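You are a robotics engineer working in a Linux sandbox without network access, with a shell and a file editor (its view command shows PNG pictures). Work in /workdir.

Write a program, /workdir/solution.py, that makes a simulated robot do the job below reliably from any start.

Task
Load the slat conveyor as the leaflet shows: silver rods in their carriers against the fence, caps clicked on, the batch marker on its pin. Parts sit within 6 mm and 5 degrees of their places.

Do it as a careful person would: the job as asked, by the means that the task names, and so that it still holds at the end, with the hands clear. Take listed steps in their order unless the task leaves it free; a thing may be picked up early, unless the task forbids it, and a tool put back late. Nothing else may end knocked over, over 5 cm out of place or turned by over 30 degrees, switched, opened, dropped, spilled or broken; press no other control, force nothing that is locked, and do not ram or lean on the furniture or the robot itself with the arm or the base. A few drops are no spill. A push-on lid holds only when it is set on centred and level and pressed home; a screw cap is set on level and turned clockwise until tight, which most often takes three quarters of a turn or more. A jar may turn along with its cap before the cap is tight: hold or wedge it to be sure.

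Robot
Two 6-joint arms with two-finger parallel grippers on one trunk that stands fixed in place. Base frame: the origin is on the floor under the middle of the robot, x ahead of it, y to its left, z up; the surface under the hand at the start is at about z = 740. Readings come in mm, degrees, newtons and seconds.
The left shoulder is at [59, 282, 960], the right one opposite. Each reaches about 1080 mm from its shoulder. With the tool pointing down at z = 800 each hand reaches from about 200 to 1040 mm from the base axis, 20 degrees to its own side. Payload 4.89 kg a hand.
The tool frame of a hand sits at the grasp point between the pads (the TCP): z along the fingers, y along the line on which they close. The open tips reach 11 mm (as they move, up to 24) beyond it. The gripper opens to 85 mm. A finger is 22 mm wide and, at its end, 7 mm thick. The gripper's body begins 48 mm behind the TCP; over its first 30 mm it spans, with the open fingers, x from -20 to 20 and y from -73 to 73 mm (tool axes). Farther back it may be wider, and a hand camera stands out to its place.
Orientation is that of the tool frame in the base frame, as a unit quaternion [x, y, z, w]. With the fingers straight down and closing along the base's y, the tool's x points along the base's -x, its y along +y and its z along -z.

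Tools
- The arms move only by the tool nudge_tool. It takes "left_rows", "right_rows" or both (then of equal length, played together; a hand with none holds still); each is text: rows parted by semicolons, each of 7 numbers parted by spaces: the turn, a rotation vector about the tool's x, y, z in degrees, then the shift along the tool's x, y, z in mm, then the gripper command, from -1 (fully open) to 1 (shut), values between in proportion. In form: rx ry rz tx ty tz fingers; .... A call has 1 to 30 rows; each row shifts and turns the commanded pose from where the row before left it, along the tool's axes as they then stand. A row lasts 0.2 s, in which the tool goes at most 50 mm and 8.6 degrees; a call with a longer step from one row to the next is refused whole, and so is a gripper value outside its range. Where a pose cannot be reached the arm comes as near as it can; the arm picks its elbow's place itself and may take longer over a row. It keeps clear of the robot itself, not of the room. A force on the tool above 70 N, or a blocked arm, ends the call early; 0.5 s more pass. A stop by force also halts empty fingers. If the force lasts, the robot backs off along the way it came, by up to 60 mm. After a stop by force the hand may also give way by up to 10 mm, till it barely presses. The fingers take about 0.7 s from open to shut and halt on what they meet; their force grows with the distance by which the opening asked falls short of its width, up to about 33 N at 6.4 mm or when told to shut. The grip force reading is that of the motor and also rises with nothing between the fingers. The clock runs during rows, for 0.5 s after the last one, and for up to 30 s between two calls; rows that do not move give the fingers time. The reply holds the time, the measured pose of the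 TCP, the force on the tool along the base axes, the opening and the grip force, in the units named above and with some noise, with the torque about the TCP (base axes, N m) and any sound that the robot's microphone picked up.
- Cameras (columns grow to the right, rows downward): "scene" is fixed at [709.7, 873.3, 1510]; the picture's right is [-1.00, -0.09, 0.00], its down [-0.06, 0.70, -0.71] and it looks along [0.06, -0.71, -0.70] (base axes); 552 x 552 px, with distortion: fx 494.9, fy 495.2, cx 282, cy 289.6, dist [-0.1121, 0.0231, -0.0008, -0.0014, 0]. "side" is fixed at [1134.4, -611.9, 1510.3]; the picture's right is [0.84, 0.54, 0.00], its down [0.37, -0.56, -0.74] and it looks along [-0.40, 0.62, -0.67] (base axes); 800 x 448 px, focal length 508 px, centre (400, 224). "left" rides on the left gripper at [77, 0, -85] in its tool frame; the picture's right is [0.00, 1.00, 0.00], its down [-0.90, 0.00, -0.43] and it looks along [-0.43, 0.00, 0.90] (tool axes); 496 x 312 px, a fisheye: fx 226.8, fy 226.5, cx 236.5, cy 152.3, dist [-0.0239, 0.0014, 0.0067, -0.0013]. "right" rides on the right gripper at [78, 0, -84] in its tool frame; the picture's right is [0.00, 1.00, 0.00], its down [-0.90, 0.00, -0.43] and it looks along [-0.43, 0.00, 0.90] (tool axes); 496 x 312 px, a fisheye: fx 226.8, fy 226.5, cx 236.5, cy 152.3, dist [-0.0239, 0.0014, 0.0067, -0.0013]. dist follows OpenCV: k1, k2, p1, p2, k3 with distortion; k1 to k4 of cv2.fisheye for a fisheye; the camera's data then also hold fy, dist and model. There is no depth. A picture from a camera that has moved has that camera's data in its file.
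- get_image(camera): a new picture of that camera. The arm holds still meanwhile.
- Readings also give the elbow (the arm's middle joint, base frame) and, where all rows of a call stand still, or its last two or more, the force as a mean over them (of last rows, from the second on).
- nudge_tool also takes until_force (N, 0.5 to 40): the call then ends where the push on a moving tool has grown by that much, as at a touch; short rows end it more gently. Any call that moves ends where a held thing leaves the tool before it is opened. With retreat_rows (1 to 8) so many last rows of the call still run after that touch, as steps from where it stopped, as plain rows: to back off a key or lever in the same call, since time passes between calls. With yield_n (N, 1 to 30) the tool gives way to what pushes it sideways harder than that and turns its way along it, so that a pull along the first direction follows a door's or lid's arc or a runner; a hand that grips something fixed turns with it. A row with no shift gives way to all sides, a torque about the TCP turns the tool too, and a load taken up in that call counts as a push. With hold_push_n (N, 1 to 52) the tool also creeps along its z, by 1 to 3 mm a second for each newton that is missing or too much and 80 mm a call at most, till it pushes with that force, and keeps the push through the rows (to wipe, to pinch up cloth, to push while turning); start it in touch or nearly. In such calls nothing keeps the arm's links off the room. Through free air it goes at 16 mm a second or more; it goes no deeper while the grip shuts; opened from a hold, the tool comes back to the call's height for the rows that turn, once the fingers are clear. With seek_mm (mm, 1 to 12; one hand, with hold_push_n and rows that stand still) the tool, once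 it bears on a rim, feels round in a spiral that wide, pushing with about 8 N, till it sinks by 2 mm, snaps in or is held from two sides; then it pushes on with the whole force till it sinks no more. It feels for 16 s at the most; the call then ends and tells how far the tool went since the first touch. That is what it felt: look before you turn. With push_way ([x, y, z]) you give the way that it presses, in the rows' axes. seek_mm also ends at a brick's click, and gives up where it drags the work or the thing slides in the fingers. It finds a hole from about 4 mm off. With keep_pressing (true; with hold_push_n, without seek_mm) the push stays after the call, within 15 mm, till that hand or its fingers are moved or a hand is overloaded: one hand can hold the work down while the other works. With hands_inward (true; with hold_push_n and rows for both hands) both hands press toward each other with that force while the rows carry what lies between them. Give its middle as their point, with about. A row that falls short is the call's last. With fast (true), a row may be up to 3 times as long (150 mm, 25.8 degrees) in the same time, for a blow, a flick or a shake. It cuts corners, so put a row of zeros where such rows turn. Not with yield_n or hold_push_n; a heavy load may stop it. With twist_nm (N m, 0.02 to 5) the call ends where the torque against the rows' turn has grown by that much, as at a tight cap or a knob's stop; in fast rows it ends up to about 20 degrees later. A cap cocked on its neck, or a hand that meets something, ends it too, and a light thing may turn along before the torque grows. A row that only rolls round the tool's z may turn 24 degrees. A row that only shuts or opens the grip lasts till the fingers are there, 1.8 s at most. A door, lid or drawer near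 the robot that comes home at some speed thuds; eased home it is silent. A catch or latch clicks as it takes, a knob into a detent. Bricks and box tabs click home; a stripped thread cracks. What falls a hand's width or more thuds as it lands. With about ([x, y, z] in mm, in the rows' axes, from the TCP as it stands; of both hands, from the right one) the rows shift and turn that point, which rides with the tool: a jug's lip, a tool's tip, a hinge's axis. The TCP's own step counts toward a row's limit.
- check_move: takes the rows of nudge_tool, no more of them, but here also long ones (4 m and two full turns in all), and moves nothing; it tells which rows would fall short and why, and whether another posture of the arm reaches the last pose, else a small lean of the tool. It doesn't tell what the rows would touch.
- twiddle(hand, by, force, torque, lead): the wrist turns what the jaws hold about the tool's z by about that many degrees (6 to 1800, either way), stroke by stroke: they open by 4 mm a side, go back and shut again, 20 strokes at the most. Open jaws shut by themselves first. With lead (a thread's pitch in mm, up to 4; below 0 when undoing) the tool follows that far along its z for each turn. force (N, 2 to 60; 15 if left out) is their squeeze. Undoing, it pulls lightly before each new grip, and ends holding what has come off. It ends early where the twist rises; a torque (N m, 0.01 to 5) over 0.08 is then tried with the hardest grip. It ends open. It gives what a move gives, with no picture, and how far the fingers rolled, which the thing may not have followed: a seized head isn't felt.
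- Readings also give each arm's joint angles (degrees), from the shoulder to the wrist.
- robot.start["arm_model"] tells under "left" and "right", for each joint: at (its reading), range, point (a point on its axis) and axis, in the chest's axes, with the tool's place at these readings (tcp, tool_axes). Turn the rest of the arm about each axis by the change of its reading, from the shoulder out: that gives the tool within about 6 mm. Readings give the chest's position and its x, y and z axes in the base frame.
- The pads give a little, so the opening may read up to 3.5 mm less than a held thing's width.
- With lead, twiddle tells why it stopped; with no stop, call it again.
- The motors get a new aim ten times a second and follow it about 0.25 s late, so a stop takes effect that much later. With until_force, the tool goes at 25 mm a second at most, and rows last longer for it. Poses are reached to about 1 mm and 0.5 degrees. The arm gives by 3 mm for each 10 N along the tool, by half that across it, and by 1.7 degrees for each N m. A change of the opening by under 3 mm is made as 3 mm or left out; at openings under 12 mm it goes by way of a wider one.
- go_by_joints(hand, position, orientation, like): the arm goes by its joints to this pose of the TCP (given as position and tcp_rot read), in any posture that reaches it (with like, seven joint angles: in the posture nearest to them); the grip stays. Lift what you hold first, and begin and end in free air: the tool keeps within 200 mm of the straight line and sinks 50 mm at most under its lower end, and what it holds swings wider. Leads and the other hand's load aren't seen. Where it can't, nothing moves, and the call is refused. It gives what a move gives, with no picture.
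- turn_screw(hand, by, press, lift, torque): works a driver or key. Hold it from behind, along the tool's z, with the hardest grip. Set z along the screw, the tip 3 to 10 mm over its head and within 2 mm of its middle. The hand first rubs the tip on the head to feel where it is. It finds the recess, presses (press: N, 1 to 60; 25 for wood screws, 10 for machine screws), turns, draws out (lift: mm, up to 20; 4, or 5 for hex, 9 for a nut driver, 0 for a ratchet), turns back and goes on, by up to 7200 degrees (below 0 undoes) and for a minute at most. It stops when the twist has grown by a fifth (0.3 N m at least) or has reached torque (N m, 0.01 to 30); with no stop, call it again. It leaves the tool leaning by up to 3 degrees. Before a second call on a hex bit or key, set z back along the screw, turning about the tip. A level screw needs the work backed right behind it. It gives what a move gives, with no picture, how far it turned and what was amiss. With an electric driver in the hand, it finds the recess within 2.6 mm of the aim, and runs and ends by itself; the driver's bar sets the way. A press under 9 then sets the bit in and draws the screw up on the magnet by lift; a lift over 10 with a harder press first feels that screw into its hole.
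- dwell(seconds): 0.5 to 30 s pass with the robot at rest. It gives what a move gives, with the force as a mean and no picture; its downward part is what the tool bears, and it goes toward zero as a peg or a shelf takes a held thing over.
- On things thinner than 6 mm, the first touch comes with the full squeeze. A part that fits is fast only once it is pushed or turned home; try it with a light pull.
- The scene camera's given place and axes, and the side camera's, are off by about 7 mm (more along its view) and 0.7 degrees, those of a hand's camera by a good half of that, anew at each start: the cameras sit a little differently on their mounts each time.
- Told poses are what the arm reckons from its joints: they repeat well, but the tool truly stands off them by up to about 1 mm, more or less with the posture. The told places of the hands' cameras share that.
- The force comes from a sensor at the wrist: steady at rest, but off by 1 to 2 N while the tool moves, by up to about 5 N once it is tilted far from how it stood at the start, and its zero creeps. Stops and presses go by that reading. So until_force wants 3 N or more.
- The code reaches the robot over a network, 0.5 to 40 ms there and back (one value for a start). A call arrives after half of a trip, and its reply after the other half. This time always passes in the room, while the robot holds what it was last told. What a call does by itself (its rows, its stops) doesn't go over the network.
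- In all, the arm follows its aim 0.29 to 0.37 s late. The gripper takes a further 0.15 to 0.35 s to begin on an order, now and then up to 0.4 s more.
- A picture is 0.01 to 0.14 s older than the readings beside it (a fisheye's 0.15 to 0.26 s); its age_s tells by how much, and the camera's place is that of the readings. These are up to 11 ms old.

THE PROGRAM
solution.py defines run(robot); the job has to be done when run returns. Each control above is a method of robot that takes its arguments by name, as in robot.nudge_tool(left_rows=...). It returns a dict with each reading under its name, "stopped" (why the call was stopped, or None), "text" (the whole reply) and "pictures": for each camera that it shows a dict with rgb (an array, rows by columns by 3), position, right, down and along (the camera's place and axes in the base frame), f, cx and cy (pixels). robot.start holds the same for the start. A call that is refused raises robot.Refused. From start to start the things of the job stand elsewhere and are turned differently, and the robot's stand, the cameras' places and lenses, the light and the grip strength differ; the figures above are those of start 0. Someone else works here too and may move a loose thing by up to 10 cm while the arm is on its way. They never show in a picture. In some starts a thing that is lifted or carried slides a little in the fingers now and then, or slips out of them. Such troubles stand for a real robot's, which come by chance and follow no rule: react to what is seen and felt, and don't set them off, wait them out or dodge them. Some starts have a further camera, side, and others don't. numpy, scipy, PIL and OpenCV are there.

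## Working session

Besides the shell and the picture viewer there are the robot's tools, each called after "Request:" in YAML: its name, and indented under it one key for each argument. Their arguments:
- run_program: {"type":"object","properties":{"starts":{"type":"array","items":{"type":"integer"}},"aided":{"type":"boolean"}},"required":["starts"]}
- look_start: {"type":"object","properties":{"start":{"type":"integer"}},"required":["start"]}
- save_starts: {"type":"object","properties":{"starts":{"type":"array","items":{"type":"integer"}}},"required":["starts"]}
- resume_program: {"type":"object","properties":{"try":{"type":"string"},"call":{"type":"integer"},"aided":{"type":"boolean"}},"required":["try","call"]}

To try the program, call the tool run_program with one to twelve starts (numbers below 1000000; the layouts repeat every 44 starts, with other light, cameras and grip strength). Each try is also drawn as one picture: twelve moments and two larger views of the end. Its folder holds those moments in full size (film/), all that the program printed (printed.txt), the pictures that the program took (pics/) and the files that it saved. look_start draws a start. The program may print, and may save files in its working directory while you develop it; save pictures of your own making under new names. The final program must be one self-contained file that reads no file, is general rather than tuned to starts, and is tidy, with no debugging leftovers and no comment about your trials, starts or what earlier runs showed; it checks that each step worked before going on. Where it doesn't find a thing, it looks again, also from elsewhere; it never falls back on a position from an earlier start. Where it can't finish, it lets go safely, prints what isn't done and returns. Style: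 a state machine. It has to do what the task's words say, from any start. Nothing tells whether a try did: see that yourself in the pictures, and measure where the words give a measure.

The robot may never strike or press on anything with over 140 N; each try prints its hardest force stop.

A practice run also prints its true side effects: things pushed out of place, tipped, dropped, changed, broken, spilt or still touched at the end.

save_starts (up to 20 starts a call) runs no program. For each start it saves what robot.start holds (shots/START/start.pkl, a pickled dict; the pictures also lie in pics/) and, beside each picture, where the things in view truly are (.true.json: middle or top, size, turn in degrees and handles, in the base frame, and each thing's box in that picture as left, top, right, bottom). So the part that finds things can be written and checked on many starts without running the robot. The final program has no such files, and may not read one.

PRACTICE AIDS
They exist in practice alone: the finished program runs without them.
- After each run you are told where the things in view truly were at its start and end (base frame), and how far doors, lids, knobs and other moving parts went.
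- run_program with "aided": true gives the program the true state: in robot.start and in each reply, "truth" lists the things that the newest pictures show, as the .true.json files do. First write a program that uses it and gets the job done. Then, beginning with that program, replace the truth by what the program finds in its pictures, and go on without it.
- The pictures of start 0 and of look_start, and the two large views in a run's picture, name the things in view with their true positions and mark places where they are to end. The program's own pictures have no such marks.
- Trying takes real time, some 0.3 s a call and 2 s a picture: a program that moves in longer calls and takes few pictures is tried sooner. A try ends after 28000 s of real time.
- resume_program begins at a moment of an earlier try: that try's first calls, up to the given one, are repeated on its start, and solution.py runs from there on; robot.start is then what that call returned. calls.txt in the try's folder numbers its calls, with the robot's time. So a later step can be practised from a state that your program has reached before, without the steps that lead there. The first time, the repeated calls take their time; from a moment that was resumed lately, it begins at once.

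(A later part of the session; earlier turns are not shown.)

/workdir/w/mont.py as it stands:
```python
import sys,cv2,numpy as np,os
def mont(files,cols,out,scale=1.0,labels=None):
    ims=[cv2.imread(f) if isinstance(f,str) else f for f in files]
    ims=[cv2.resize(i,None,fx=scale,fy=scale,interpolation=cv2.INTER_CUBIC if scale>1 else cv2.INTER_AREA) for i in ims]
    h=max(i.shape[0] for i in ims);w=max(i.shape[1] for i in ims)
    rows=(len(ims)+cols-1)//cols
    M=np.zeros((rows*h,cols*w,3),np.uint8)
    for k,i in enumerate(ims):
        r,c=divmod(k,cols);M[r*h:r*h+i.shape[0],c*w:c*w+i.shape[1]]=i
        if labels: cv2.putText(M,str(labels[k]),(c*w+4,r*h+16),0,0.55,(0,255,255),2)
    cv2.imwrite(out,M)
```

View /workdir/w/m1.png

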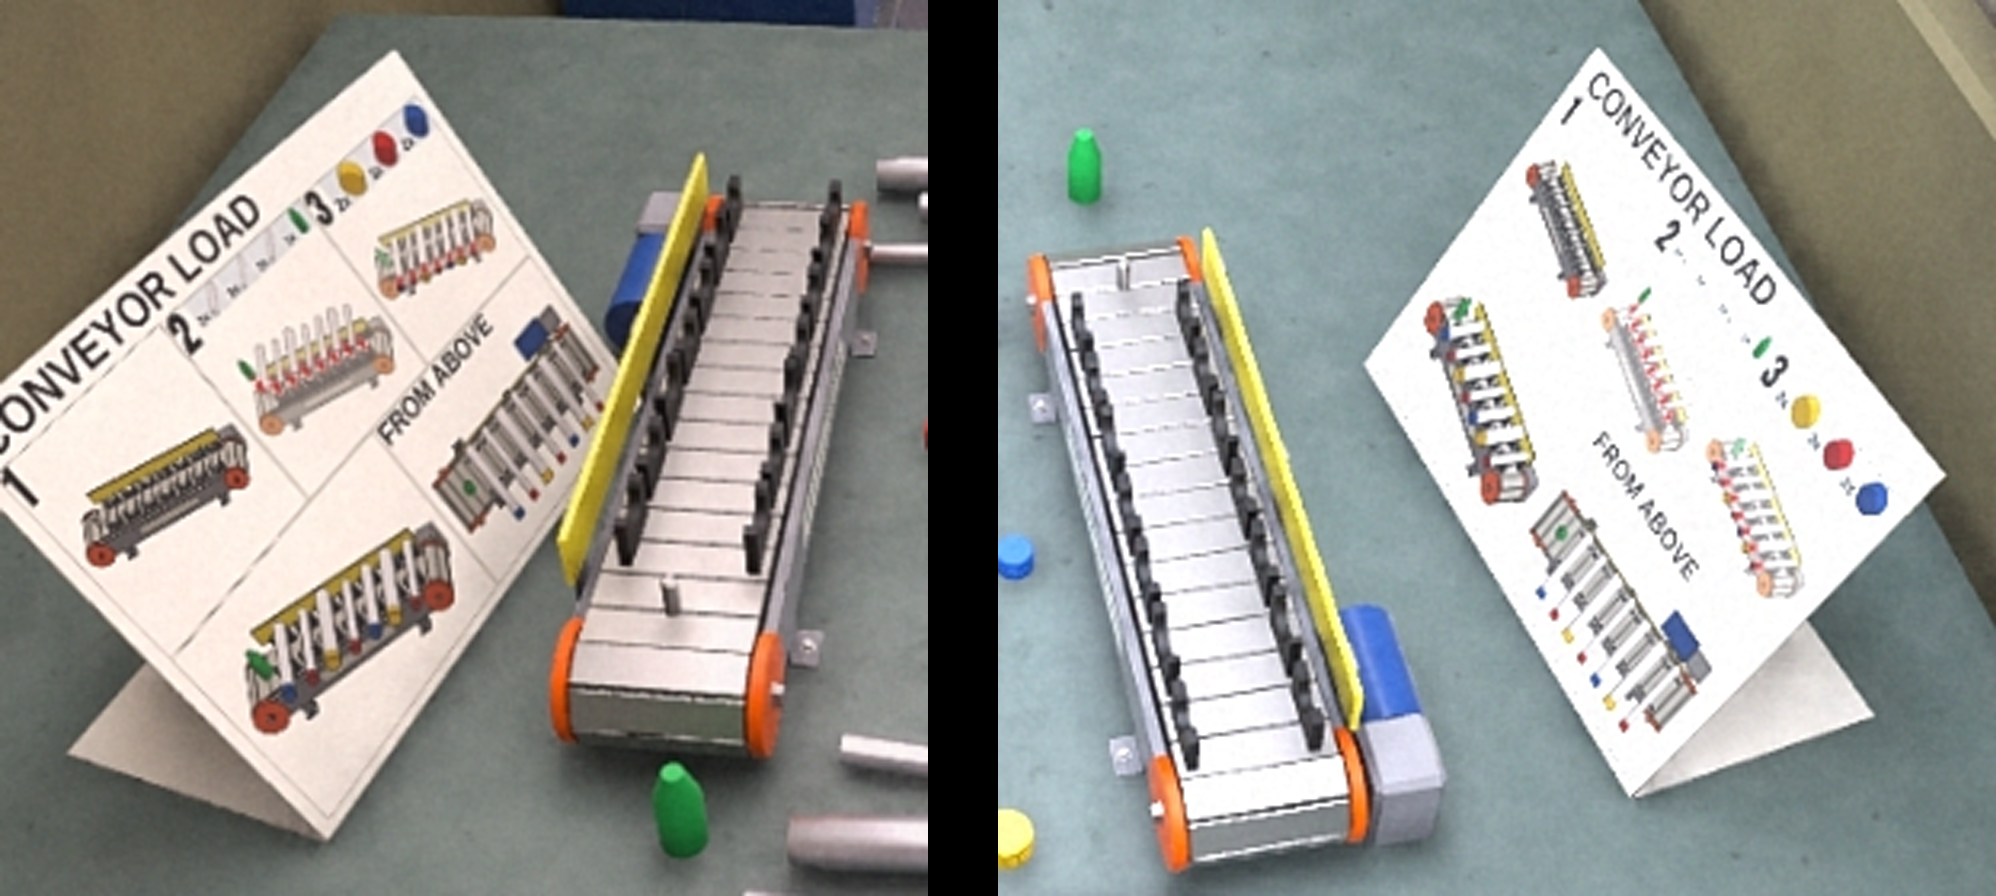

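```bash
cd /workdir; cat > w/base.py <<'E'
import numpy as np, cv2, pickle, os
from scipy.spatial.transform import Rotation as Rot

def pose_of(r, hand):
    return np.array(r[hand+'_position'],float), Rot.from_quat(r[hand+'_tcp_rot']).as_matrix()
DOWN=np.diag([-1.,1.,-1.])
def Rz(d): return Rot.from_euler('z',d,degrees=True).as_matrix()
def Ry(d): return Rot.from_euler('y',d,degrees=True).as_matrix()
def Rx(d): return Rot.from_euler('x',d,degrees=True).as_matrix()
def rows_to(p0,R0,p1,R1,g,step=45.,turn=8.):
    rv=Rot.from_matrix(R0.T@R1).as_rotvec(degrees=True)
    n=max(1,int(np.ceil(max(np.linalg.norm(p1-p0)/step,np.linalg.norm(rv)/turn))))
    out=[];R=R0
    for i in range(n):
        out.append([*(rv/n),*(R.T@(p1-p0)/n),g])
        R=R@Rot.from_rotvec(rv/n,degrees=True).as_matrix()
    return out
def txt(rows): return '; '.join(' '.join('%.3f'%v for v in r) for r in rows)
class Bot:
    def __init__(s,robot):
        s.r=robot; s.last=robot.start; s.g={'left':-1,'right':-1}; s.shots=[]
    def pose(s,h): return pose_of(s.last,h)
    def call(s,h,rows,**kw):
        s.last=s.r.nudge_tool(**{h+'_rows':txt(rows)},**kw); return s.last
    def go(s,h,p,R,step=45.,turn=8.,**kw):
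        p0,R0=s.pose(h)
        rows=rows_to(p0,R0,np.array(p,float),R,s.g[h],step,turn)
        while rows:
            r=s.call(h,rows[:30],**kw); rows=rows[30:]
            if r['stopped']: break
        p2,R2=s.pose(h)
        print('go',h,np.round(p,1),'err',np.round(p2-p,1),np.round(Rot.from_matrix(R2@R.T).as_rotvec(degrees=True),2),r['stopped'],r[h+'_force'],r[h+'_width'],'t',r['time'],list(r.get('pictures',{})))
        return r
    def grip(s,h,g):
        s.g[h]=g
        r=s.call(h,[[0,0,0,0,0,0,g]]); print('grip',g,r[h+'_width'],r[h+'_gripper_force'],r['time']); return r
    def shot(s,c,name=None):
        r=s.r.get_image(camera=c); s.shots.append((name,c,r)); 
        if 'left_position' in r: s.last=r
        return r['pictures'][c]
    def save(s): pickle.dump(s.shots,open('shots.pkl','wb'))
E
cat > w/ex1.py <<'E'
def run(robot):
    b=Bot(robot)
    print(os.getcwd())
    h='left'
    b.go('right',[500,-450,1100],DOWN)
    for name,p,R in [
      ('top0',[800,200,1100],DOWN),
      ('top1',[830,50,1050],DOWN),
      ('leaf0',[930,130,1020],Ry(-30)@DOWN),
      ('leaf1',[980,130,980],Ry(-30)@DOWN),
      ('leaf2',[980,30,980],Ry(-30)@DOWN),
      ('leaf3',[980,-60,980],Ry(-30)@DOWN),
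      ('c0',[850,-100,950],DOWN),
      ('c1',[850,0,950],DOWN),
      ('c2',[850,100,950],DOWN),
      ('c3',[850,200,950],DOWN),
      ('c4',[940,200,950],Ry(25)@DOWN),
      ('c5',[940,50,950],Ry(25)@DOWN),
      ('c6',[940,-100,950],Ry(25)@DOWN),
      ('f0',[760,-100,880],Ry(-40)@DOWN),
      ('f1',[760,50,880],Ry(-40)@DOWN),
      ('f2',[760,200,880],Ry(-40)@DOWN),
      ('p0',[720,190,830],DOWN),
      ('p1',[700,330,830],DOWN),
      ('p2',[620,400,830],Ry(-30)@DOWN),
      ('p3',[880,360,860],DOWN),
      ('p4',[780,400,1000],DOWN),
      ]:
        r=b.go(h,p,R)
        b.shot(h,name)
    print(r['text'])
    print(b.shots[-1][2]['text'])
    b.save()
E
cat w/base.py w/ex1.py > solution.py
```

```text
(no output)
```

Request:
run_program:
  starts: [0]
  aided: true

```text
start 0: the program ran to its end; ended at 33 s after 43 calls; force stops 0; side effects: none; picture: runs/003_start0/film.png
truly, at the start (base frame, mm): medium silver rod middle [720.0, -284.0, 752.0], turned -95.0 degrees; thin silver rod middle [711.0, 522.0, 750.0], turned -80.0 degrees; thick silver rod middle [736.0, 360.0, 756.0], turned 94.0 degrees; thin silver rod middle [788.0, -225.0, 750.0], turned 95.0 degrees; medium silver rod middle [754.0, 423.0, 752.0], turned -97.0 degrees; thick silver rod middle [764.0, -344.0, 756.0], turned 95.0 degrees; thin silver rod middle [715.0, 302.0, 750.0], turned -95.0 degrees; batch marker middle [889.0, 360.0, 771.0], turned -72.0 degrees; blue rod cap middle [734.0, 196.0, 749.0], turned 105.0 degrees; red rod cap middle [770.0, 3.0, 749.0], turned -161.0 degrees; yellow rod cap middle [684.0, -165.0, 749.0], turned 45.0 degrees; red rod cap middle [664.0, 209.0, 749.0], turned -9.0 degrees; blue rod cap middle [753.0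, -133.0, 749.0], turned -115.0 degrees; yellow rod cap middle [715.0, 125.0, 749.0], turned 29.0 degrees; red rod cap middle [668.0, -36.0, 749.0], turned 85.0 degrees
truly, at the end (base frame, mm): medium silver rod middle [720.0, -284.0, 752.0], turned -95.0 degrees; thin silver rod middle [711.0, 522.0, 750.0], turned -80.0 degrees; thick silver rod middle [736.0, 360.0, 756.0], turned 94.0 degrees; thin silver rod middle [788.0, -225.0, 750.0], turned 95.0 degrees; medium silver rod middle [754.0, 423.0, 752.0], turned -97.0 degrees; thick silver rod middle [764.0, -344.0, 756.0], turned 95.0 degrees; thin silver rod middle [715.0, 302.0, 750.0], turned -95.0 degrees; batch marker middle [889.0, 360.0, 771.0], turned -72.0 degrees; blue rod cap middle [734.0, 196.0, 749.0], turned 105.0 degrees; red rod cap middle [770.0, 3.0, 749.0], turned -161.0 degrees; yellow rod cap middle [684.0, -165.0, 749.0], turned 45.0 degrees; red rod cap middle [664.0, 209.0, 749.0], turned -9.0 degrees; blue rod cap middle [753.0, -133.0, 749.0], turned -115.0 degrees; yellow rod cap middle [715.0, 125.0, 749.0], turned 29.0 degrees; red rod cap middle [668.0, -36.0, 749.0], turned 85.0 degrees
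0 980] err [ 0.3 -0.4  0. ] [ 0.39 -0.13 -0.13] None [-0.5, -1.0, 0.5] 85.3 t 8.7 []
go left [980 -60 980] err [-1.2 74.6 -1.1] [ 0.31 -0.16 -0.27] None [-0.8, -0.5, 0.7] 85.3 t 9.7 []
go left [ 850 -100  950] err [119.  107.9  26.9] [  0.   -28.24  -0.23] None [-0.5, -0.2, 0.5] 85.3 t 10.6 []
go left [850   0 950] err [-0.2 -1.   1.6] [-0.11 -0.46  0.11] None [-0.2, -0.3, 0.1] 85.3 t 12.2 []
go left [850 100 950] err [-0.4  0.3 -1.5] [-0.23  0.34  0.11] None [-0.3, -0.4, -0.1] 85.3 t 13.5 []
go left [850 200 950] err [ 0.9 -0.1  0.7] [-0.23  0.34  0.11] None [0.1, -0.2, -0.4] 85.3 t 14.9 []
go left [940 200 950] err [-57.2   0.5  -0.4] [  0.11 -16.17  -0.02] None [0.0, -0.6, -0.3] 85.3 t 16.3 []
go left [940  50 950] err [-5.840e+01  1.482e+02 -1.000e-01] [  0.11 -16.17  -0.02] None [0.2, -0.5, -0.2] 85.3 t 17.2 []
go left [ 940 -100  950] err [-58.6 295.1  -1.1] [  0.11 -16.17  -0.02] None [0.2, -0.5, 0.0] 85.3 t 18.2 []
go left [ 760 -100  880] err [-0.5 -0.2  0.8] [ 0.25  0.38 -0.03] None [-0.5, -1.2, 0.9] 85.3 t 20.7 []
go left [760  50 880] err [-0.3  0.  -1.5] [-0.28 -0.13 -0.23] None [-0.1, -1.2, 1.2] 85.3 t 22.3 []
go left [760 200 880] err [-0.2  0.   0.9] [ 0.   -0.24  0.  ] None [-0.1, -0.8, 1.4] 85.3 t 23.9 []
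go left [720 190 830] err [-0.3 -0.2 -0.7] [0.   0.34 0.11] None [0.5, -0.3, 0.3] 85.3 t 25.9 []
go left [700 330 830] err [-0.1  0.3  0.8] [-0.23 -0.34  0.  ] None [0.0, 0.0, 0.2] 85.3 t 27.4 []
go left [620 400 830] err [-0.2 -0.2  0.7] [ 0.36  0.09 -0.02] None [-0.1, -1.4, 0.9] 85.3 t 29.2 []
go left [880 360 860] err [ 0.4 -0.5 -0.5] [0.11 0.23 0.  ] None [-0.2, -0.7, 0.1] 85.3 t 31.2 []
go left [ 780  400 1000] err [-0.2  1.  -0.6] [ 0.   -0.11  0.11] None [0.2, -0.3, -0.4] 85.3 t 32.7 []
time: 32.7
left_position: [779.8, 401.0, 999.4]
left_tcp_rot: [-0.001, 1.0, 0.0, 0.001]
left_force: [0.2, -0.3, -0.4]
left_ft_torque: [0.05, 0.04, 0.0]
left_width: 85.3
left_gripper_force: 0.0
left_joint angles: [-9.2, 31.7, 0.0, 70.2, 102.0, 90.0, -9.2]
left_elbow: [280.9, 449.0, 1322.0]
right_position: [499.9, -449.5, 1100.0]
right_tcp_rot: [0.0, 1.0, -0.001, 0.0]
right_force: [-0.1, -0.4, 0.2]
right_ft_torque: [0.05, -0.03, -0.01]
right_width: 85.3
right_gripper_force: 0.1
right_joint angles: [-21.5, -9.5, 0.0, 105.0, 95.5, 90.1, -21.5]
right_elbow: [-2.8, -388.1, 1379.1]
left joints allow a turn about the tool's z of: [160.0, -180.0]
chest position: [0.0, -0.1, 960.1]
chest axes: [[1.0, 0.0001, 0.0], [-0.0001, 1.0, 0.0], [0.0, 0.0, 1.0]]
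taken
```

```bash
cd /workdir; ls runs/003_start0 runs/003_start0/pics | head -70; head -12 runs/003_start0/printed.txt; head -20 runs/003_start0/calls.txt; python3 -c "
import sys;sys.path.insert(0,'w')
from mont import *
import pickle
S=pickle.load(open('runs/003_start0/shots.pkl','rb'))
print(S[0][2].keys())
ims=[r['pictures'][c]['rgb'][::-1,::-1,::-1].copy() for n,c,r in S]
mont(ims[:12],3,'w/m1.png',1.3,[n for n,c,r in S])
mont(ims[12:],3,'w/m2.png',1.3,[n for n,c,r in S][12:])
"
```

```text
runs/003_start0:
calls.txt
film
film.png
pics
printed.txt
shots.pkl
solution.py

runs/003_start0/pics:
000_left.json
000_left.png
000_right.json
000_right.png
000_scene.json
000_scene.png
000_side.json
000_side.png
003_left.json
003_left.png
005_left.json
005_left.png
008_left.json
008_left.png
010_left.json
010_left.png
012_left.json
012_left.png
014_left.json
014_left.png
016_left.json
016_left.png
019_left.json
019_left.png
021_left.json
021_left.png
023_left.json
023_left.png
025_left.json
025_left.png
028_left.json
028_left.png
030_left.json
030_left.png
032_left.json
032_left.png
035_left.json
035_left.png
037_left.json
037_left.png
039_left.json
039_left.png
042_left.json
042_left.png
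044_left.json
044_left.png
046_left.json
046_left.png
049_left.json
049_left.png
/workdir/runs/003_start0
go right [ 500 -450 1100] err [-0.3  0.5 -0.4] [ 0.   -0.23  0.  ] None [-0.3, -0.1, 0.1] 85.3 t 1.5 []
go left [ 800  200 1100] err [ 0.   0.6 -1. ] [0.11 0.   0.  ] None [0.0, -0.1, -0.2] 85.3 t 3.0 []
go left [ 830   50 1050] err [-0.1 -1.2  1.6] [ 0.11 -0.23  0.  ] None [-0.4, -0.2, 0.6] 85.3 t 4.6 []
go left [ 930  130 1020] err [-0.9  0.9 -1. ] [-0.3   0.45 -0.2 ] None [-0.6, -0.6, 1.3] 85.3 t 6.1 []
go left [980 130 980] err [ 0.5  0.3 -0.3] [-0.09 -0.13  0.33] None [0.0, -0.8, 0.7] 85.3 t 7.3 []
go left [980  30 980] err [ 0.3 -0.4  0. ] [ 0.39 -0.13 -0.13] None [-0.5, -1.0, 0.5] 85.3 t 8.7 []
go left [980 -60 980] err [-1.2 74.6 -1.1] [ 0.31 -0.16 -0.27] None [-0.8, -0.5, 0.7] 85.3 t 9.7 []
go left [ 850 -100  950] err [119.  107.9  26.9] [  0.   -28.24  -0.23] None [-0.5, -0.2, 0.5] 85.3 t 10.6 []
go left [850   0 950] err [-0.2 -1.   1.6] [-0.11 -0.46  0.11] None [-0.2, -0.3, 0.1] 85.3 t 12.2 []
go left [850 100 950] err [-0.4  0.3 -1.5] [-0.23  0.34  0.11] None [-0.3, -0.4, -0.1] 85.3 t 13.5 []
go left [850 200 950] err [ 0.9 -0.1  0.7] [-0.23  0.34  0.11] None [0.1, -0.2, -0.4] 85.3 t 14.9 []
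1 1.5 s nudge_tool
2 3.0 s nudge_tool
3 3.1 s get_image
4 4.6 s nudge_tool
5 4.6 s get_image
6 6.1 s nudge_tool
7 6.2 s get_image
8 7.3 s nudge_tool
9 7.3 s get_image
10 8.7 s nudge_tool
11 8.7 s get_image
12 9.7 s nudge_tool
13 9.7 s get_image
14 10.6 s nudge_tool
15 10.7 s get_image
16 12.2 s nudge_tool
17 12.2 s get_image
18 13.5 s nudge_tool
19 13.6 s get_image
20 14.9 s nudge_tool
dict_keys(['stopped', 'text', 'taken', 'truth', 'pictures'])
```

View /workdir/w/m1.png

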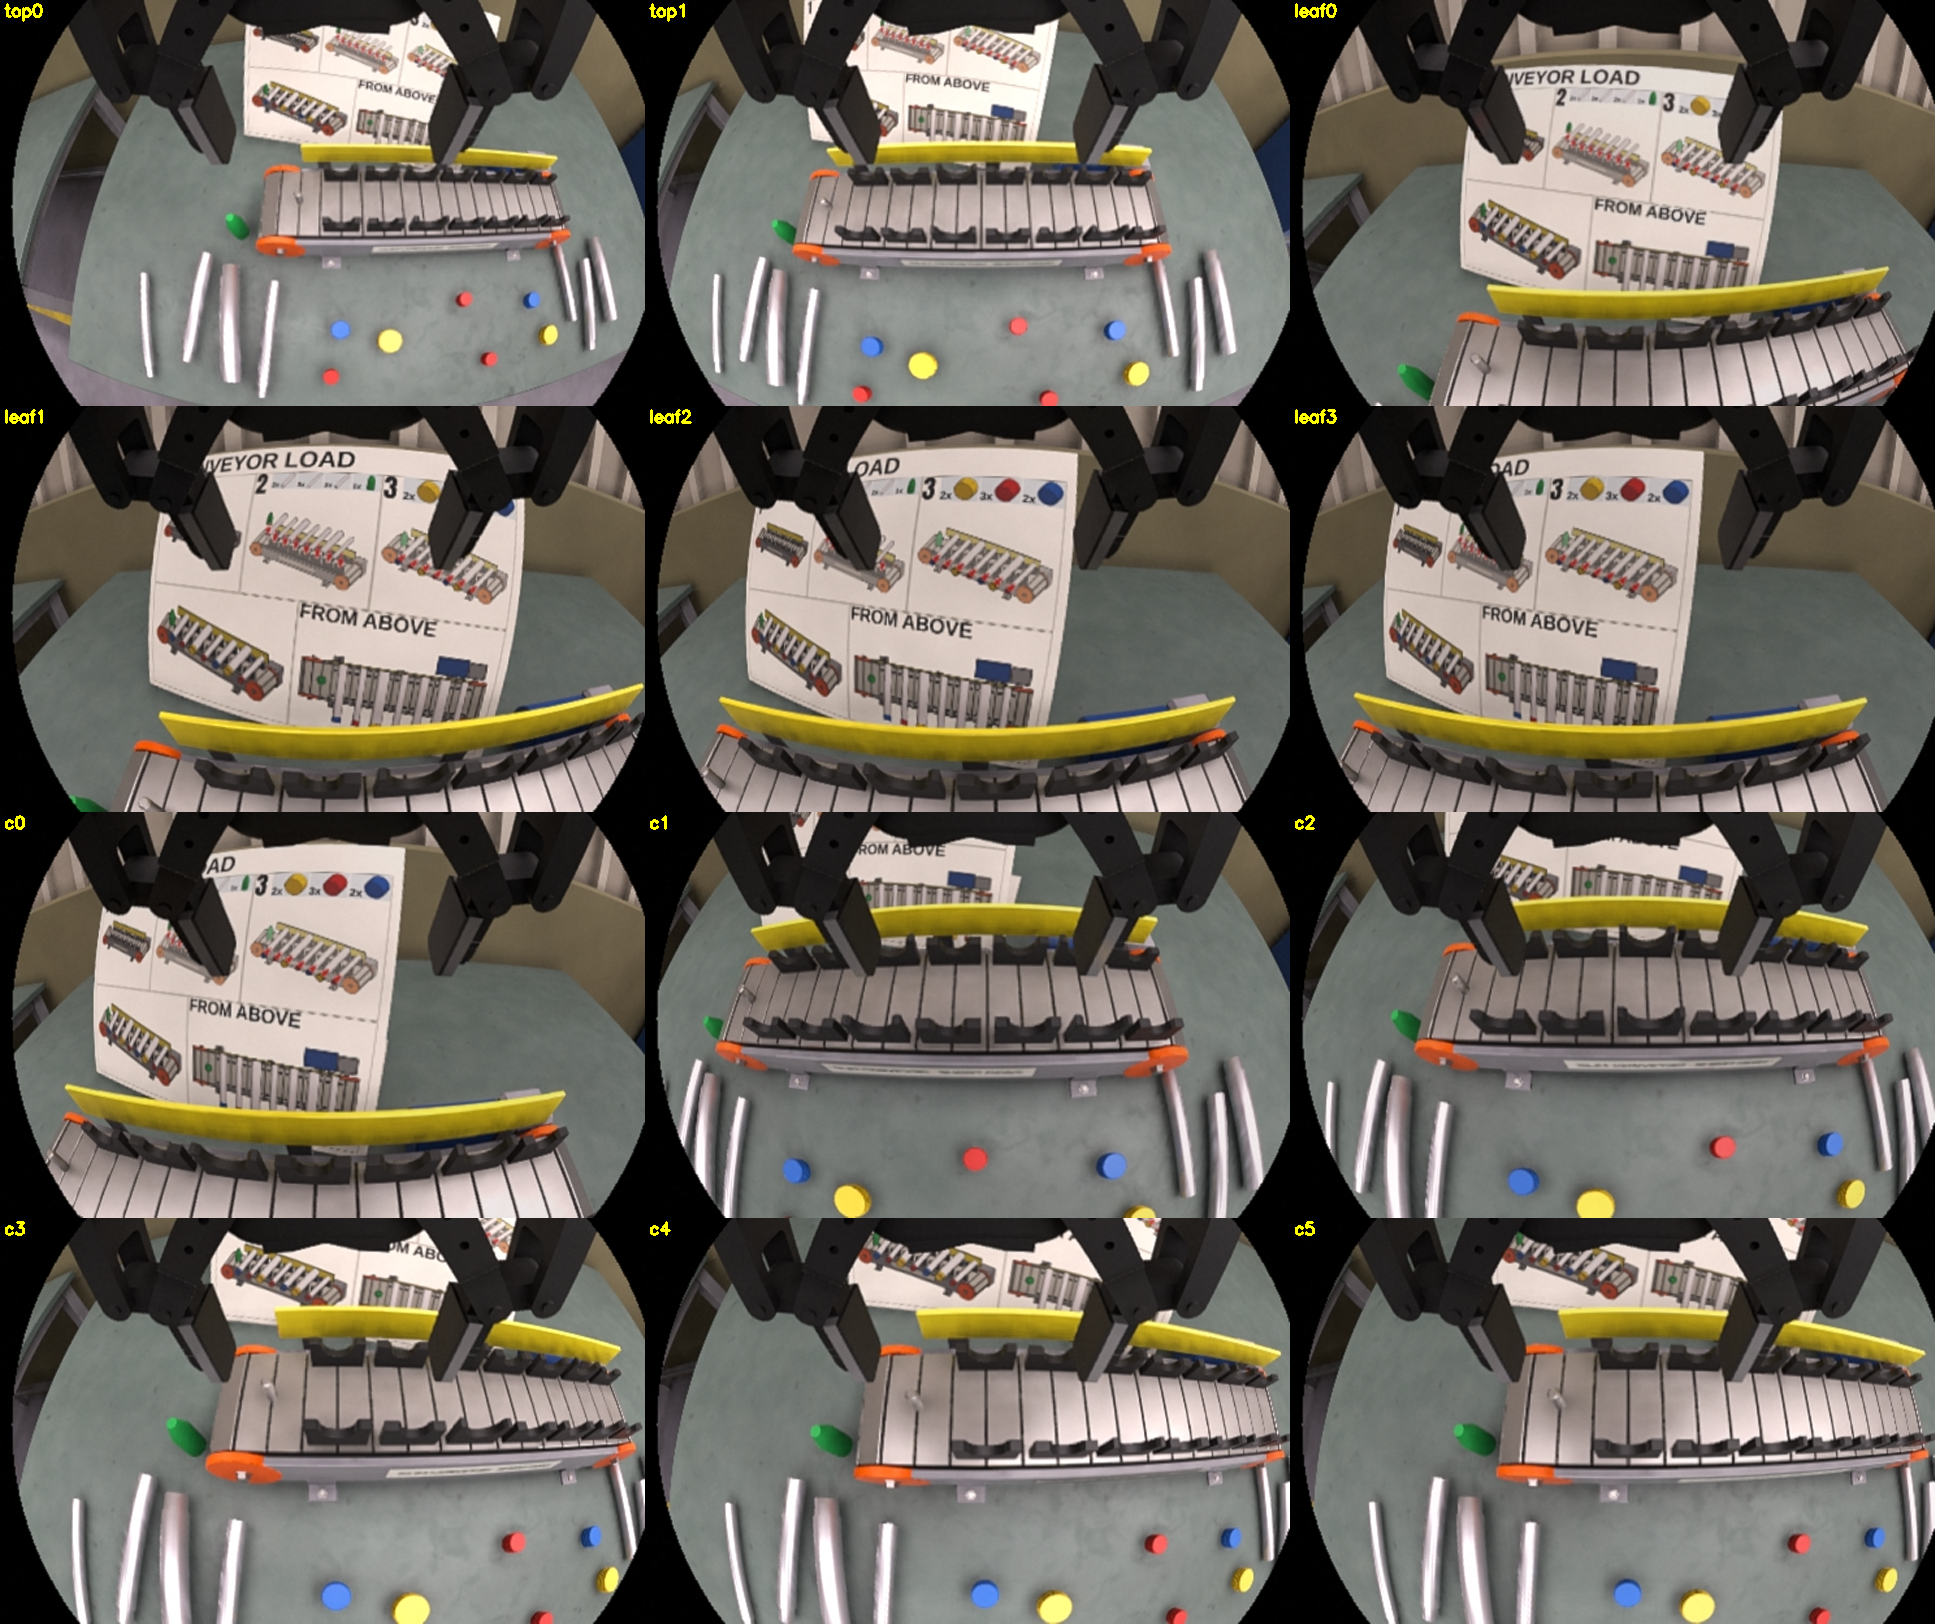

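View /workdir/w/m2.png

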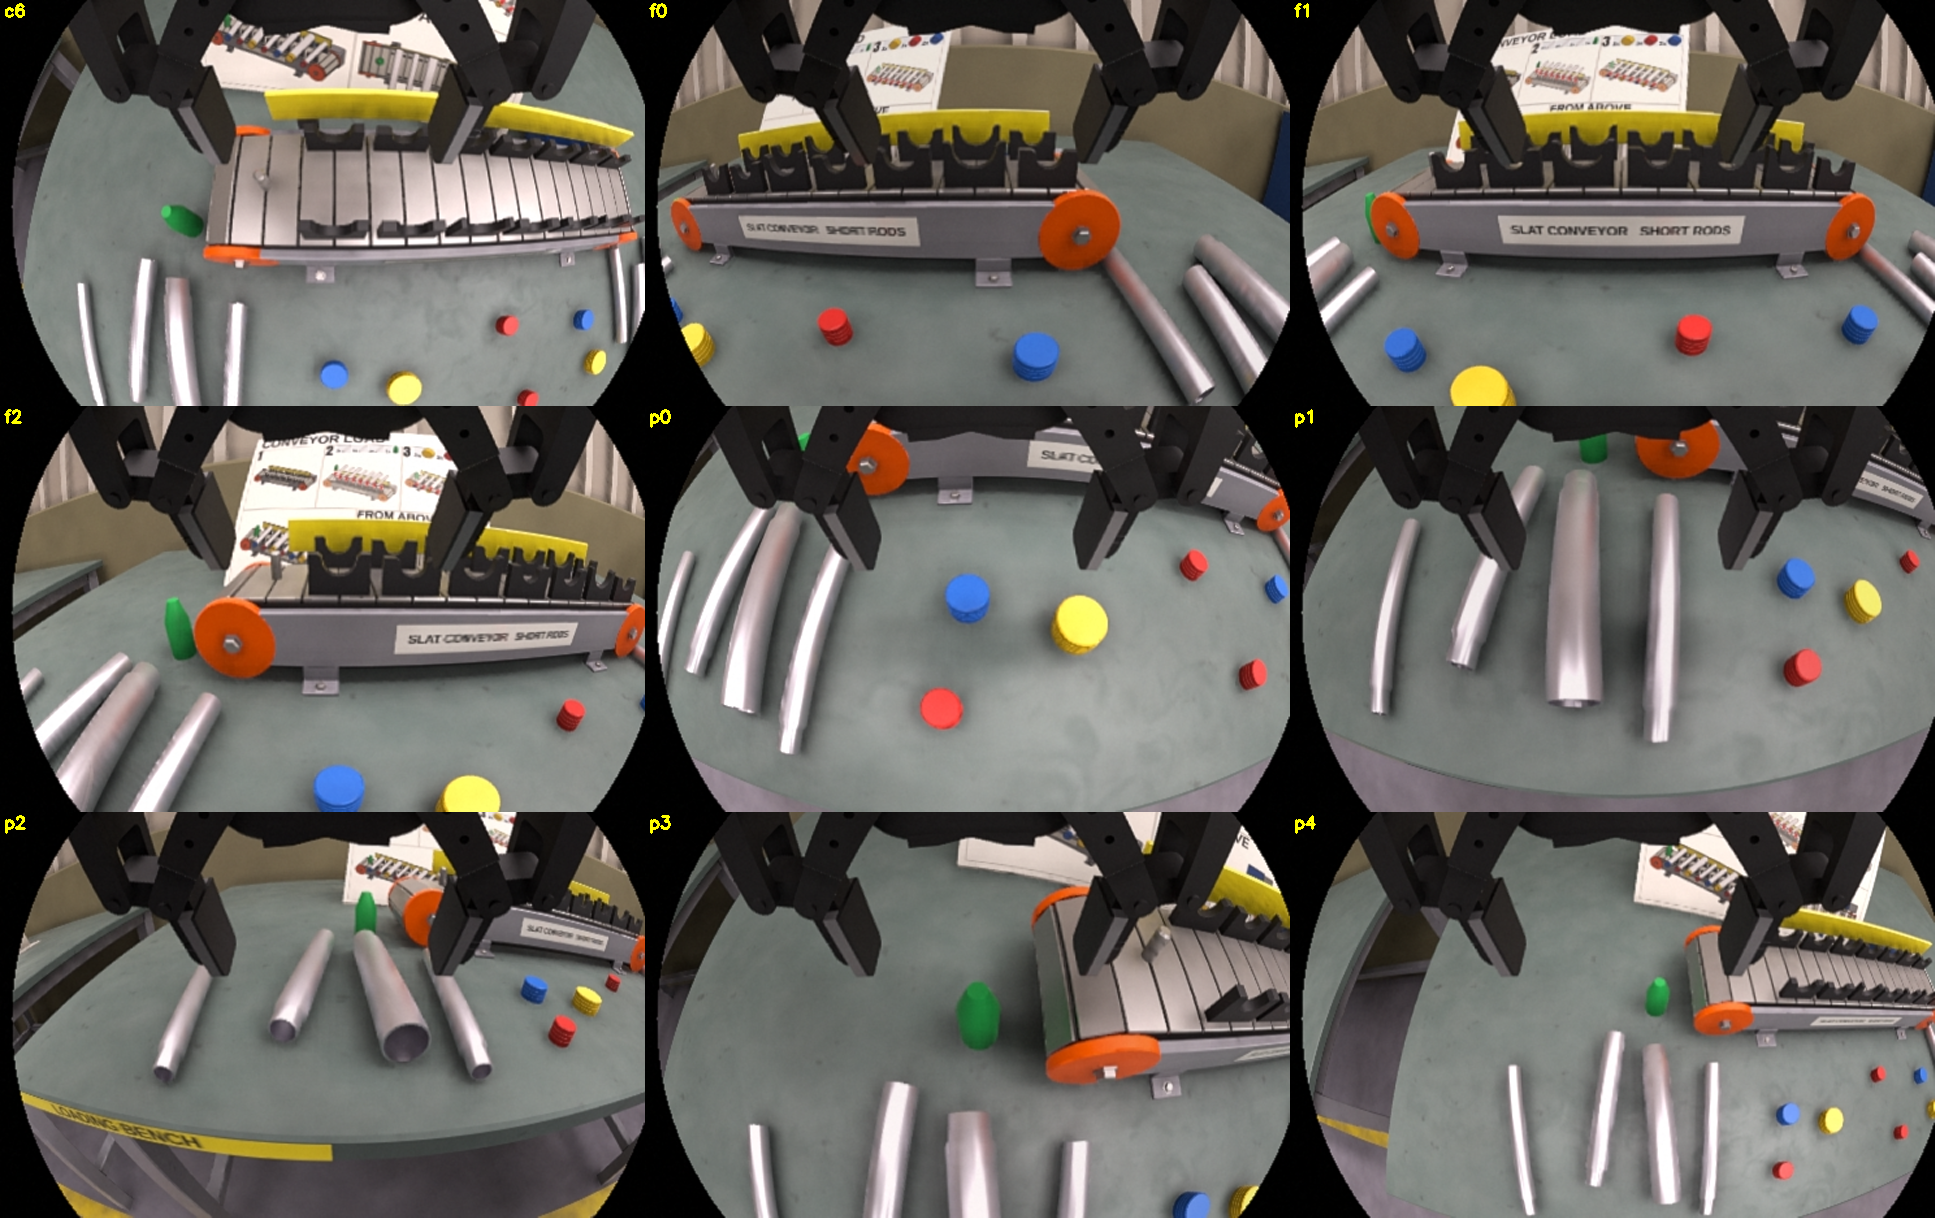

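```bash
cd /workdir; cat > w/geo.py <<'E'
import numpy as np, cv2, pickle, json
from scipy.spatial.transform import Rotation as Rot
from scipy.optimize import least_squares
from base import *
class Cam:
    def __init__(s,p):
        s.p=np.array(p['position'],float)
        R=np.array([p['right'],p['down'],p['along']],float).T
        u,_,vt=np.linalg.svd(R); s.R=u@vt
        s.fx=p['f'];s.fy=p.get('fy',p['f']);s.cx=p['cx'];s.cy=p['cy']
        s.dist=np.array(p.get('dist',[0,0,0,0,0]),float);s.model=p.get('model','radial');s.rgb=p.get('rgb')
    def moved(s,d):
        import copy
        c=copy.copy(s); c.p=s.p+s.R@np.array(d[:3]); c.R=s.R@Rot.from_rotvec(d[3:6],degrees=True).as_matrix(); return c
    def proj(s,P):
        Q=(np.asarray(P,float)-s.p)@s.R
        x,y,z=Q[...,0],Q[...,1],Q[...,2]
        k=s.dist
        if s.model=='fisheye':
            r=np.hypot(x,y)+1e-12;t=np.arctan2(r,z);t2=t*t
            d=t*(1+t2*(k[0]+t2*(k[1]+t2*(k[2]+t2*k[3]))))/r
            u,v=x*d,y*d
        else:
            x=x/z;y=y/z;r2=x*x+y*y;d=1+r2*(k[0]+r2*(k[1]+r2*k[4]))
            u=x*d+2*k[2]*x*y+k[3]*(r2+2*x*x);v=y*d+k[2]*(r2+2*y*y)+2*k[3]*x*y
        return np.stack([s.fx*u+s.cx,s.fy*v+s.cy],-1)
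    def ray(s,uv):
        uv=np.asarray(uv,float);u=(uv[...,0]-s.cx)/s.fx;v=(uv[...,1]-s.cy)/s.fy;k=s.dist
        if s.model=='fisheye':
            rd=np.hypot(u,v)+1e-12;t=rd.copy()
            for _ in range(8):
                t2=t*t;t=rd/(1+t2*(k[0]+t2*(k[1]+t2*(k[2]+t2*k[3]))))
            d=np.stack([u/rd*np.sin(t),v/rd*np.sin(t),np.cos(t)],-1)
        else:
            x,y=u.copy(),v.copy()
            for _ in range(10):
                r2=x*x+y*y;d=1+r2*(k[0]+r2*(k[1]+r2*k[4]))
                x,y=(u-2*k[2]*x*y-k[3]*(r2+2*x*x))/d,(v-k[2]*(r2+2*y*y)-2*k[3]*x*y)/d
            d=np.stack([x,y,np.ones_like(x)],-1);d/=np.linalg.norm(d,axis=-1,keepdims=True)
        return d@s.R.T
    def onz(s,uv,z):
        d=s.ray(uv);return s.p+d*((z-s.p[2])/d[...,2])[...,None]
    def plane(s,o,a,b,na,nb):
        P=np.array(o,float)+np.arange(na)[None,:,None]*np.array(a,float)+np.arange(nb)[:,None,None]*np.array(b,float)
        uv=s.proj(P).astype(np.float32)
        return cv2.remap(s.rgb,uv[...,0],uv[...,1],cv2.INTER_CUBIC)
def tri(cams,uvs):
    A=np.zeros((3,3));b=np.zeros(3)
    for c,uv in zip(cams,uvs):
        d=c.ray(uv);M=np.eye(3)-np.outer(d,d);A+=M;b+=M@c.p
    return np.linalg.solve(A,b)
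class Kin:
    def __init__(s,start,hand):
        m=start['arm_model'][hand];idx=[0,1,3,4,5,6];s.idx=idx
        C=np.array(start['chest axes']).T;c=np.array(start['chest position'])
        s.q0=np.array(m['at'])[idx];s.lim=np.array(m['range'])[idx]
        s.pt=np.array(m['point'])[idx]@C.T+c;s.ax=np.array(m['axis'])[idx]@C.T;s.ax/=np.linalg.norm(s.ax,axis=1)[:,None]
        s.tcp=C@np.array(m['tcp'])+c;s.R0=C@np.array(m['tool_axes']).T
    def fk(s,q):
        R=np.eye(3);t=np.zeros(3);pts=[];axs=[]
        for i in range(6):
            pts.append(R@s.pt[i]+t);axs.append(R@s.ax[i])
            Ri=cv2.Rodrigues(s.ax[i]*np.radians(q[i]-s.q0[i]))[0]
            t=t+R@(s.pt[i]-Ri@s.pt[i]);R=R@Ri
        return R@s.tcp+t,R@s.R0,np.array(pts),np.array(axs)
    def ik(s,p,R,q,it=30):
        q=np.array(q,float)
        for _ in range(it):
            p0,R0,pts,axs=s.fk(q)
            e=np.r_[p-p0,200*cv2.Rodrigues(R@R0.T)[0].ravel()]
            if np.linalg.norm(e)<.3: return q,True
            J=np.vstack([np.cross(axs,p0-pts).T,200*axs.T])
            dq=np.degrees(np.linalg.solve(J.T@J+25*np.eye(6),J.T@e))
            q+=dq*min(1,15/np.abs(dq).max())
        return q,False
E
cd w; python3 -c "
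from geo import *
st=pickle.load(open('../shots/0/start.pkl','rb'))
np.set_printoptions(precision=1,suppress=True,linewidth=200)
K=Kin(st,'left')
print(K.fk(np.array([-9.2, 31.7, 70.2, 102.0, 90.0, -9.2]))[:2])
def path(K,q,p,R):
    p0,R0,_,_=K.fk(q);rv=Rot.from_matrix(R0.T@R).as_rotvec()
    for t in np.linspace(0,1,15)[1:]:
        q,ok=K.ik(p0+(np.array(p)-p0)*t,R0@Rot.from_rotvec(rv*t).as_matrix(),q)
    return q,ok
for p,R in [([980,30,980],Ry(-30)@DOWN),([980,14.6,980],Ry(-30)@DOWN),([882.8,200,950],Ry(8.8)@DOWN),([900,200,850],DOWN),([1072,359,780],Ry(-40)@DOWN),([790,200,835],Ry(-45)@DOWN),([790,200,835],Ry(-60)@DOWN),([790,200,835],Ry(-80)@DOWN),([790,-100,835],Ry(-80)@DOWN),([750,100,750],Ry(30)@DOWN),([750,100,750],Ry(45)@DOWN),([790,0,750],Ry(30)@DOWN)]:
    print(p,path(K,K.q0,p,R))
# finger tips across starts
from mont import *
ims=[]
for i in range(8):
    d=pickle.load(open(f'../shots/{i}/start.pkl','rb'))
    for h in ['left','right']:
        c=Cam(d['pictures'][h]);p,R=pose_of(d,h)
        print(i,h,R.T@(c.p-p),Rot.from_matrix(R.T@c.R).as_euler('xyz',degrees=True).round(2).tolist(),c.fx,c.cx,c.cy,d['pictures'][h]['dist'].tolist())
        ims.append(c.rgb[150:312,60:420,::-1].copy())
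mont(ims,4,'m1.png',1.3)
"
```

```text
(array([779.7, 400.8, 999. ]), array([[-1., -0.,  0.],
       [-0.,  1.,  0.],
       [-0.,  0., -1.]]))
[980, 30, 980] (array([ 17.3,  70.8,  13. , 112.7,  98.6,  15.1]), True)
[980, 14.6, 980] (array([ 18.3,  75.9,   2.8, 107.5,  99. ,  15.9]), False)
[882.8, 200, 950] (array([ 5.7, 69.5,  6.5, 67.2, 89.1,  5.6]), True)
[900, 200, 850] (array([  5.8,  61.3,  39.4, 100.7,  90. ,   5.8]), True)
[1072, 359, 780] (array([ -4.9,  76.3,  37.6, 153.9,  86.8,  -3.8]), True)
[790, 200, 835] (array([  8.6,  44.6, 102. , 191.2,  96.1,   6.1]), True)
[790, 200, 835] (array([  9.2,  51.5, 103.5, 214.6,  98. ,   4.6]), True)
[790, 200, 835] (array([  9.7,  63.4,  98.2, 241.4,  99.5,   1.7]), True)
[790, -100, 835] (array([ 35.8,  75.8,  60.7, 214.3, 125.2,   7.1]), True)
[750, 100, 750] (array([12.7, 68.9, 36.6, 76.1, 83.7, 11. ]), True)
[750, 100, 750] (array([12. , 84.1,  7.9, 47.9, 81.5,  8.6]), False)
[790, 0, 750] (array([18.1, 91.4, -9.7, 53.7, 80.9, 15.9]), False)
0 left [ 76.2   0.3 -84. ] [-25.45, 0.02, 89.91] 226.8 236.5 152.3 [-0.0239, 0.0014, 0.0067, -0.0013]
0 right [ 78.6   0.2 -84.2] [-25.5, -0.04, 89.96] 226.8 236.5 152.3 [-0.0239, 0.0014, 0.0067, -0.0013]
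1 left [ 77.4  -1.  -83.8] [-25.43, -0.06, 89.97] 226.8 236.5 152.3 [-0.0239, 0.0014, 0.0067, -0.0013]
1 right [ 76.3   0.  -84.7] [-25.48, -0.02, 89.93] 226.8 236.5 152.3 [-0.0239, 0.0014, 0.0067, -0.0013]
2 left [ 76.1  -0.6 -83.6] [-25.44, -0.08, 90.06] 226.8 236.5 152.3 [-0.0239, 0.0014, 0.0067, -0.0013]
2 right [ 76.6   0.3 -85.1] [-25.46, -0.07, 89.98] 226.8 236.5 152.3 [-0.0239, 0.0014, 0.0067, -0.0013]
3 left [ 75.9   0.9 -83.6] [-25.47, -0.16, 89.99] 226.8 236.5 152.3 [-0.0239, 0.0014, 0.0067, -0.0013]
3 right [ 76.8  -0.2 -84.9] [-25.42, -0.12, 90.01] 226.8 236.5 152.3 [-0.0239, 0.0014, 0.0067, -0.0013]
4 left [ 77.7  -0.1 -83.8] [-25.53, 0.0, 90.0] 226.8 236.5 152.3 [-0.0239, 0.0014, 0.0067, -0.0013]
4 right [ 76.9  -0.6 -85. ] [-25.53, 0.05, 89.99] 226.8 236.5 152.3 [-0.0239, 0.0014, 0.0067, -0.0013]
5 left [ 78.    0.3 -83.7] [-25.42, -0.02, 89.85] 226.8 236.5 152.3 [-0.0239, 0.0014, 0.0067, -0.0013]
5 right [ 76.7  -0.2 -85.1] [-25.41, -0.02, 89.83] 226.8 236.5 152.3 [-0.0239, 0.0014, 0.0067, -0.0013]
6 left [ 76.3   0.7 -83.7] [-25.51, -0.01, 89.97] 226.8 236.5 152.3 [-0.0239, 0.0014, 0.0067, -0.0013]
6 right [ 77.3   0.1 -84.7] [-25.48, -0.02, 90.01] 226.8 236.5 152.3 [-0.0239, 0.0014, 0.0067, -0.0013]
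7 left [ 75.9  -0.1 -83.8] [-25.51, 0.05, 89.97] 226.8 236.5 152.3 [-0.0239, 0.0014, 0.0067, -0.0013]
7 right [ 77.1   0.5 -85.1] [-25.53, 0.08, 90.01] 226.8 236.5 152.3 [-0.0239, 0.0014, 0.0067, -0.0013]
```

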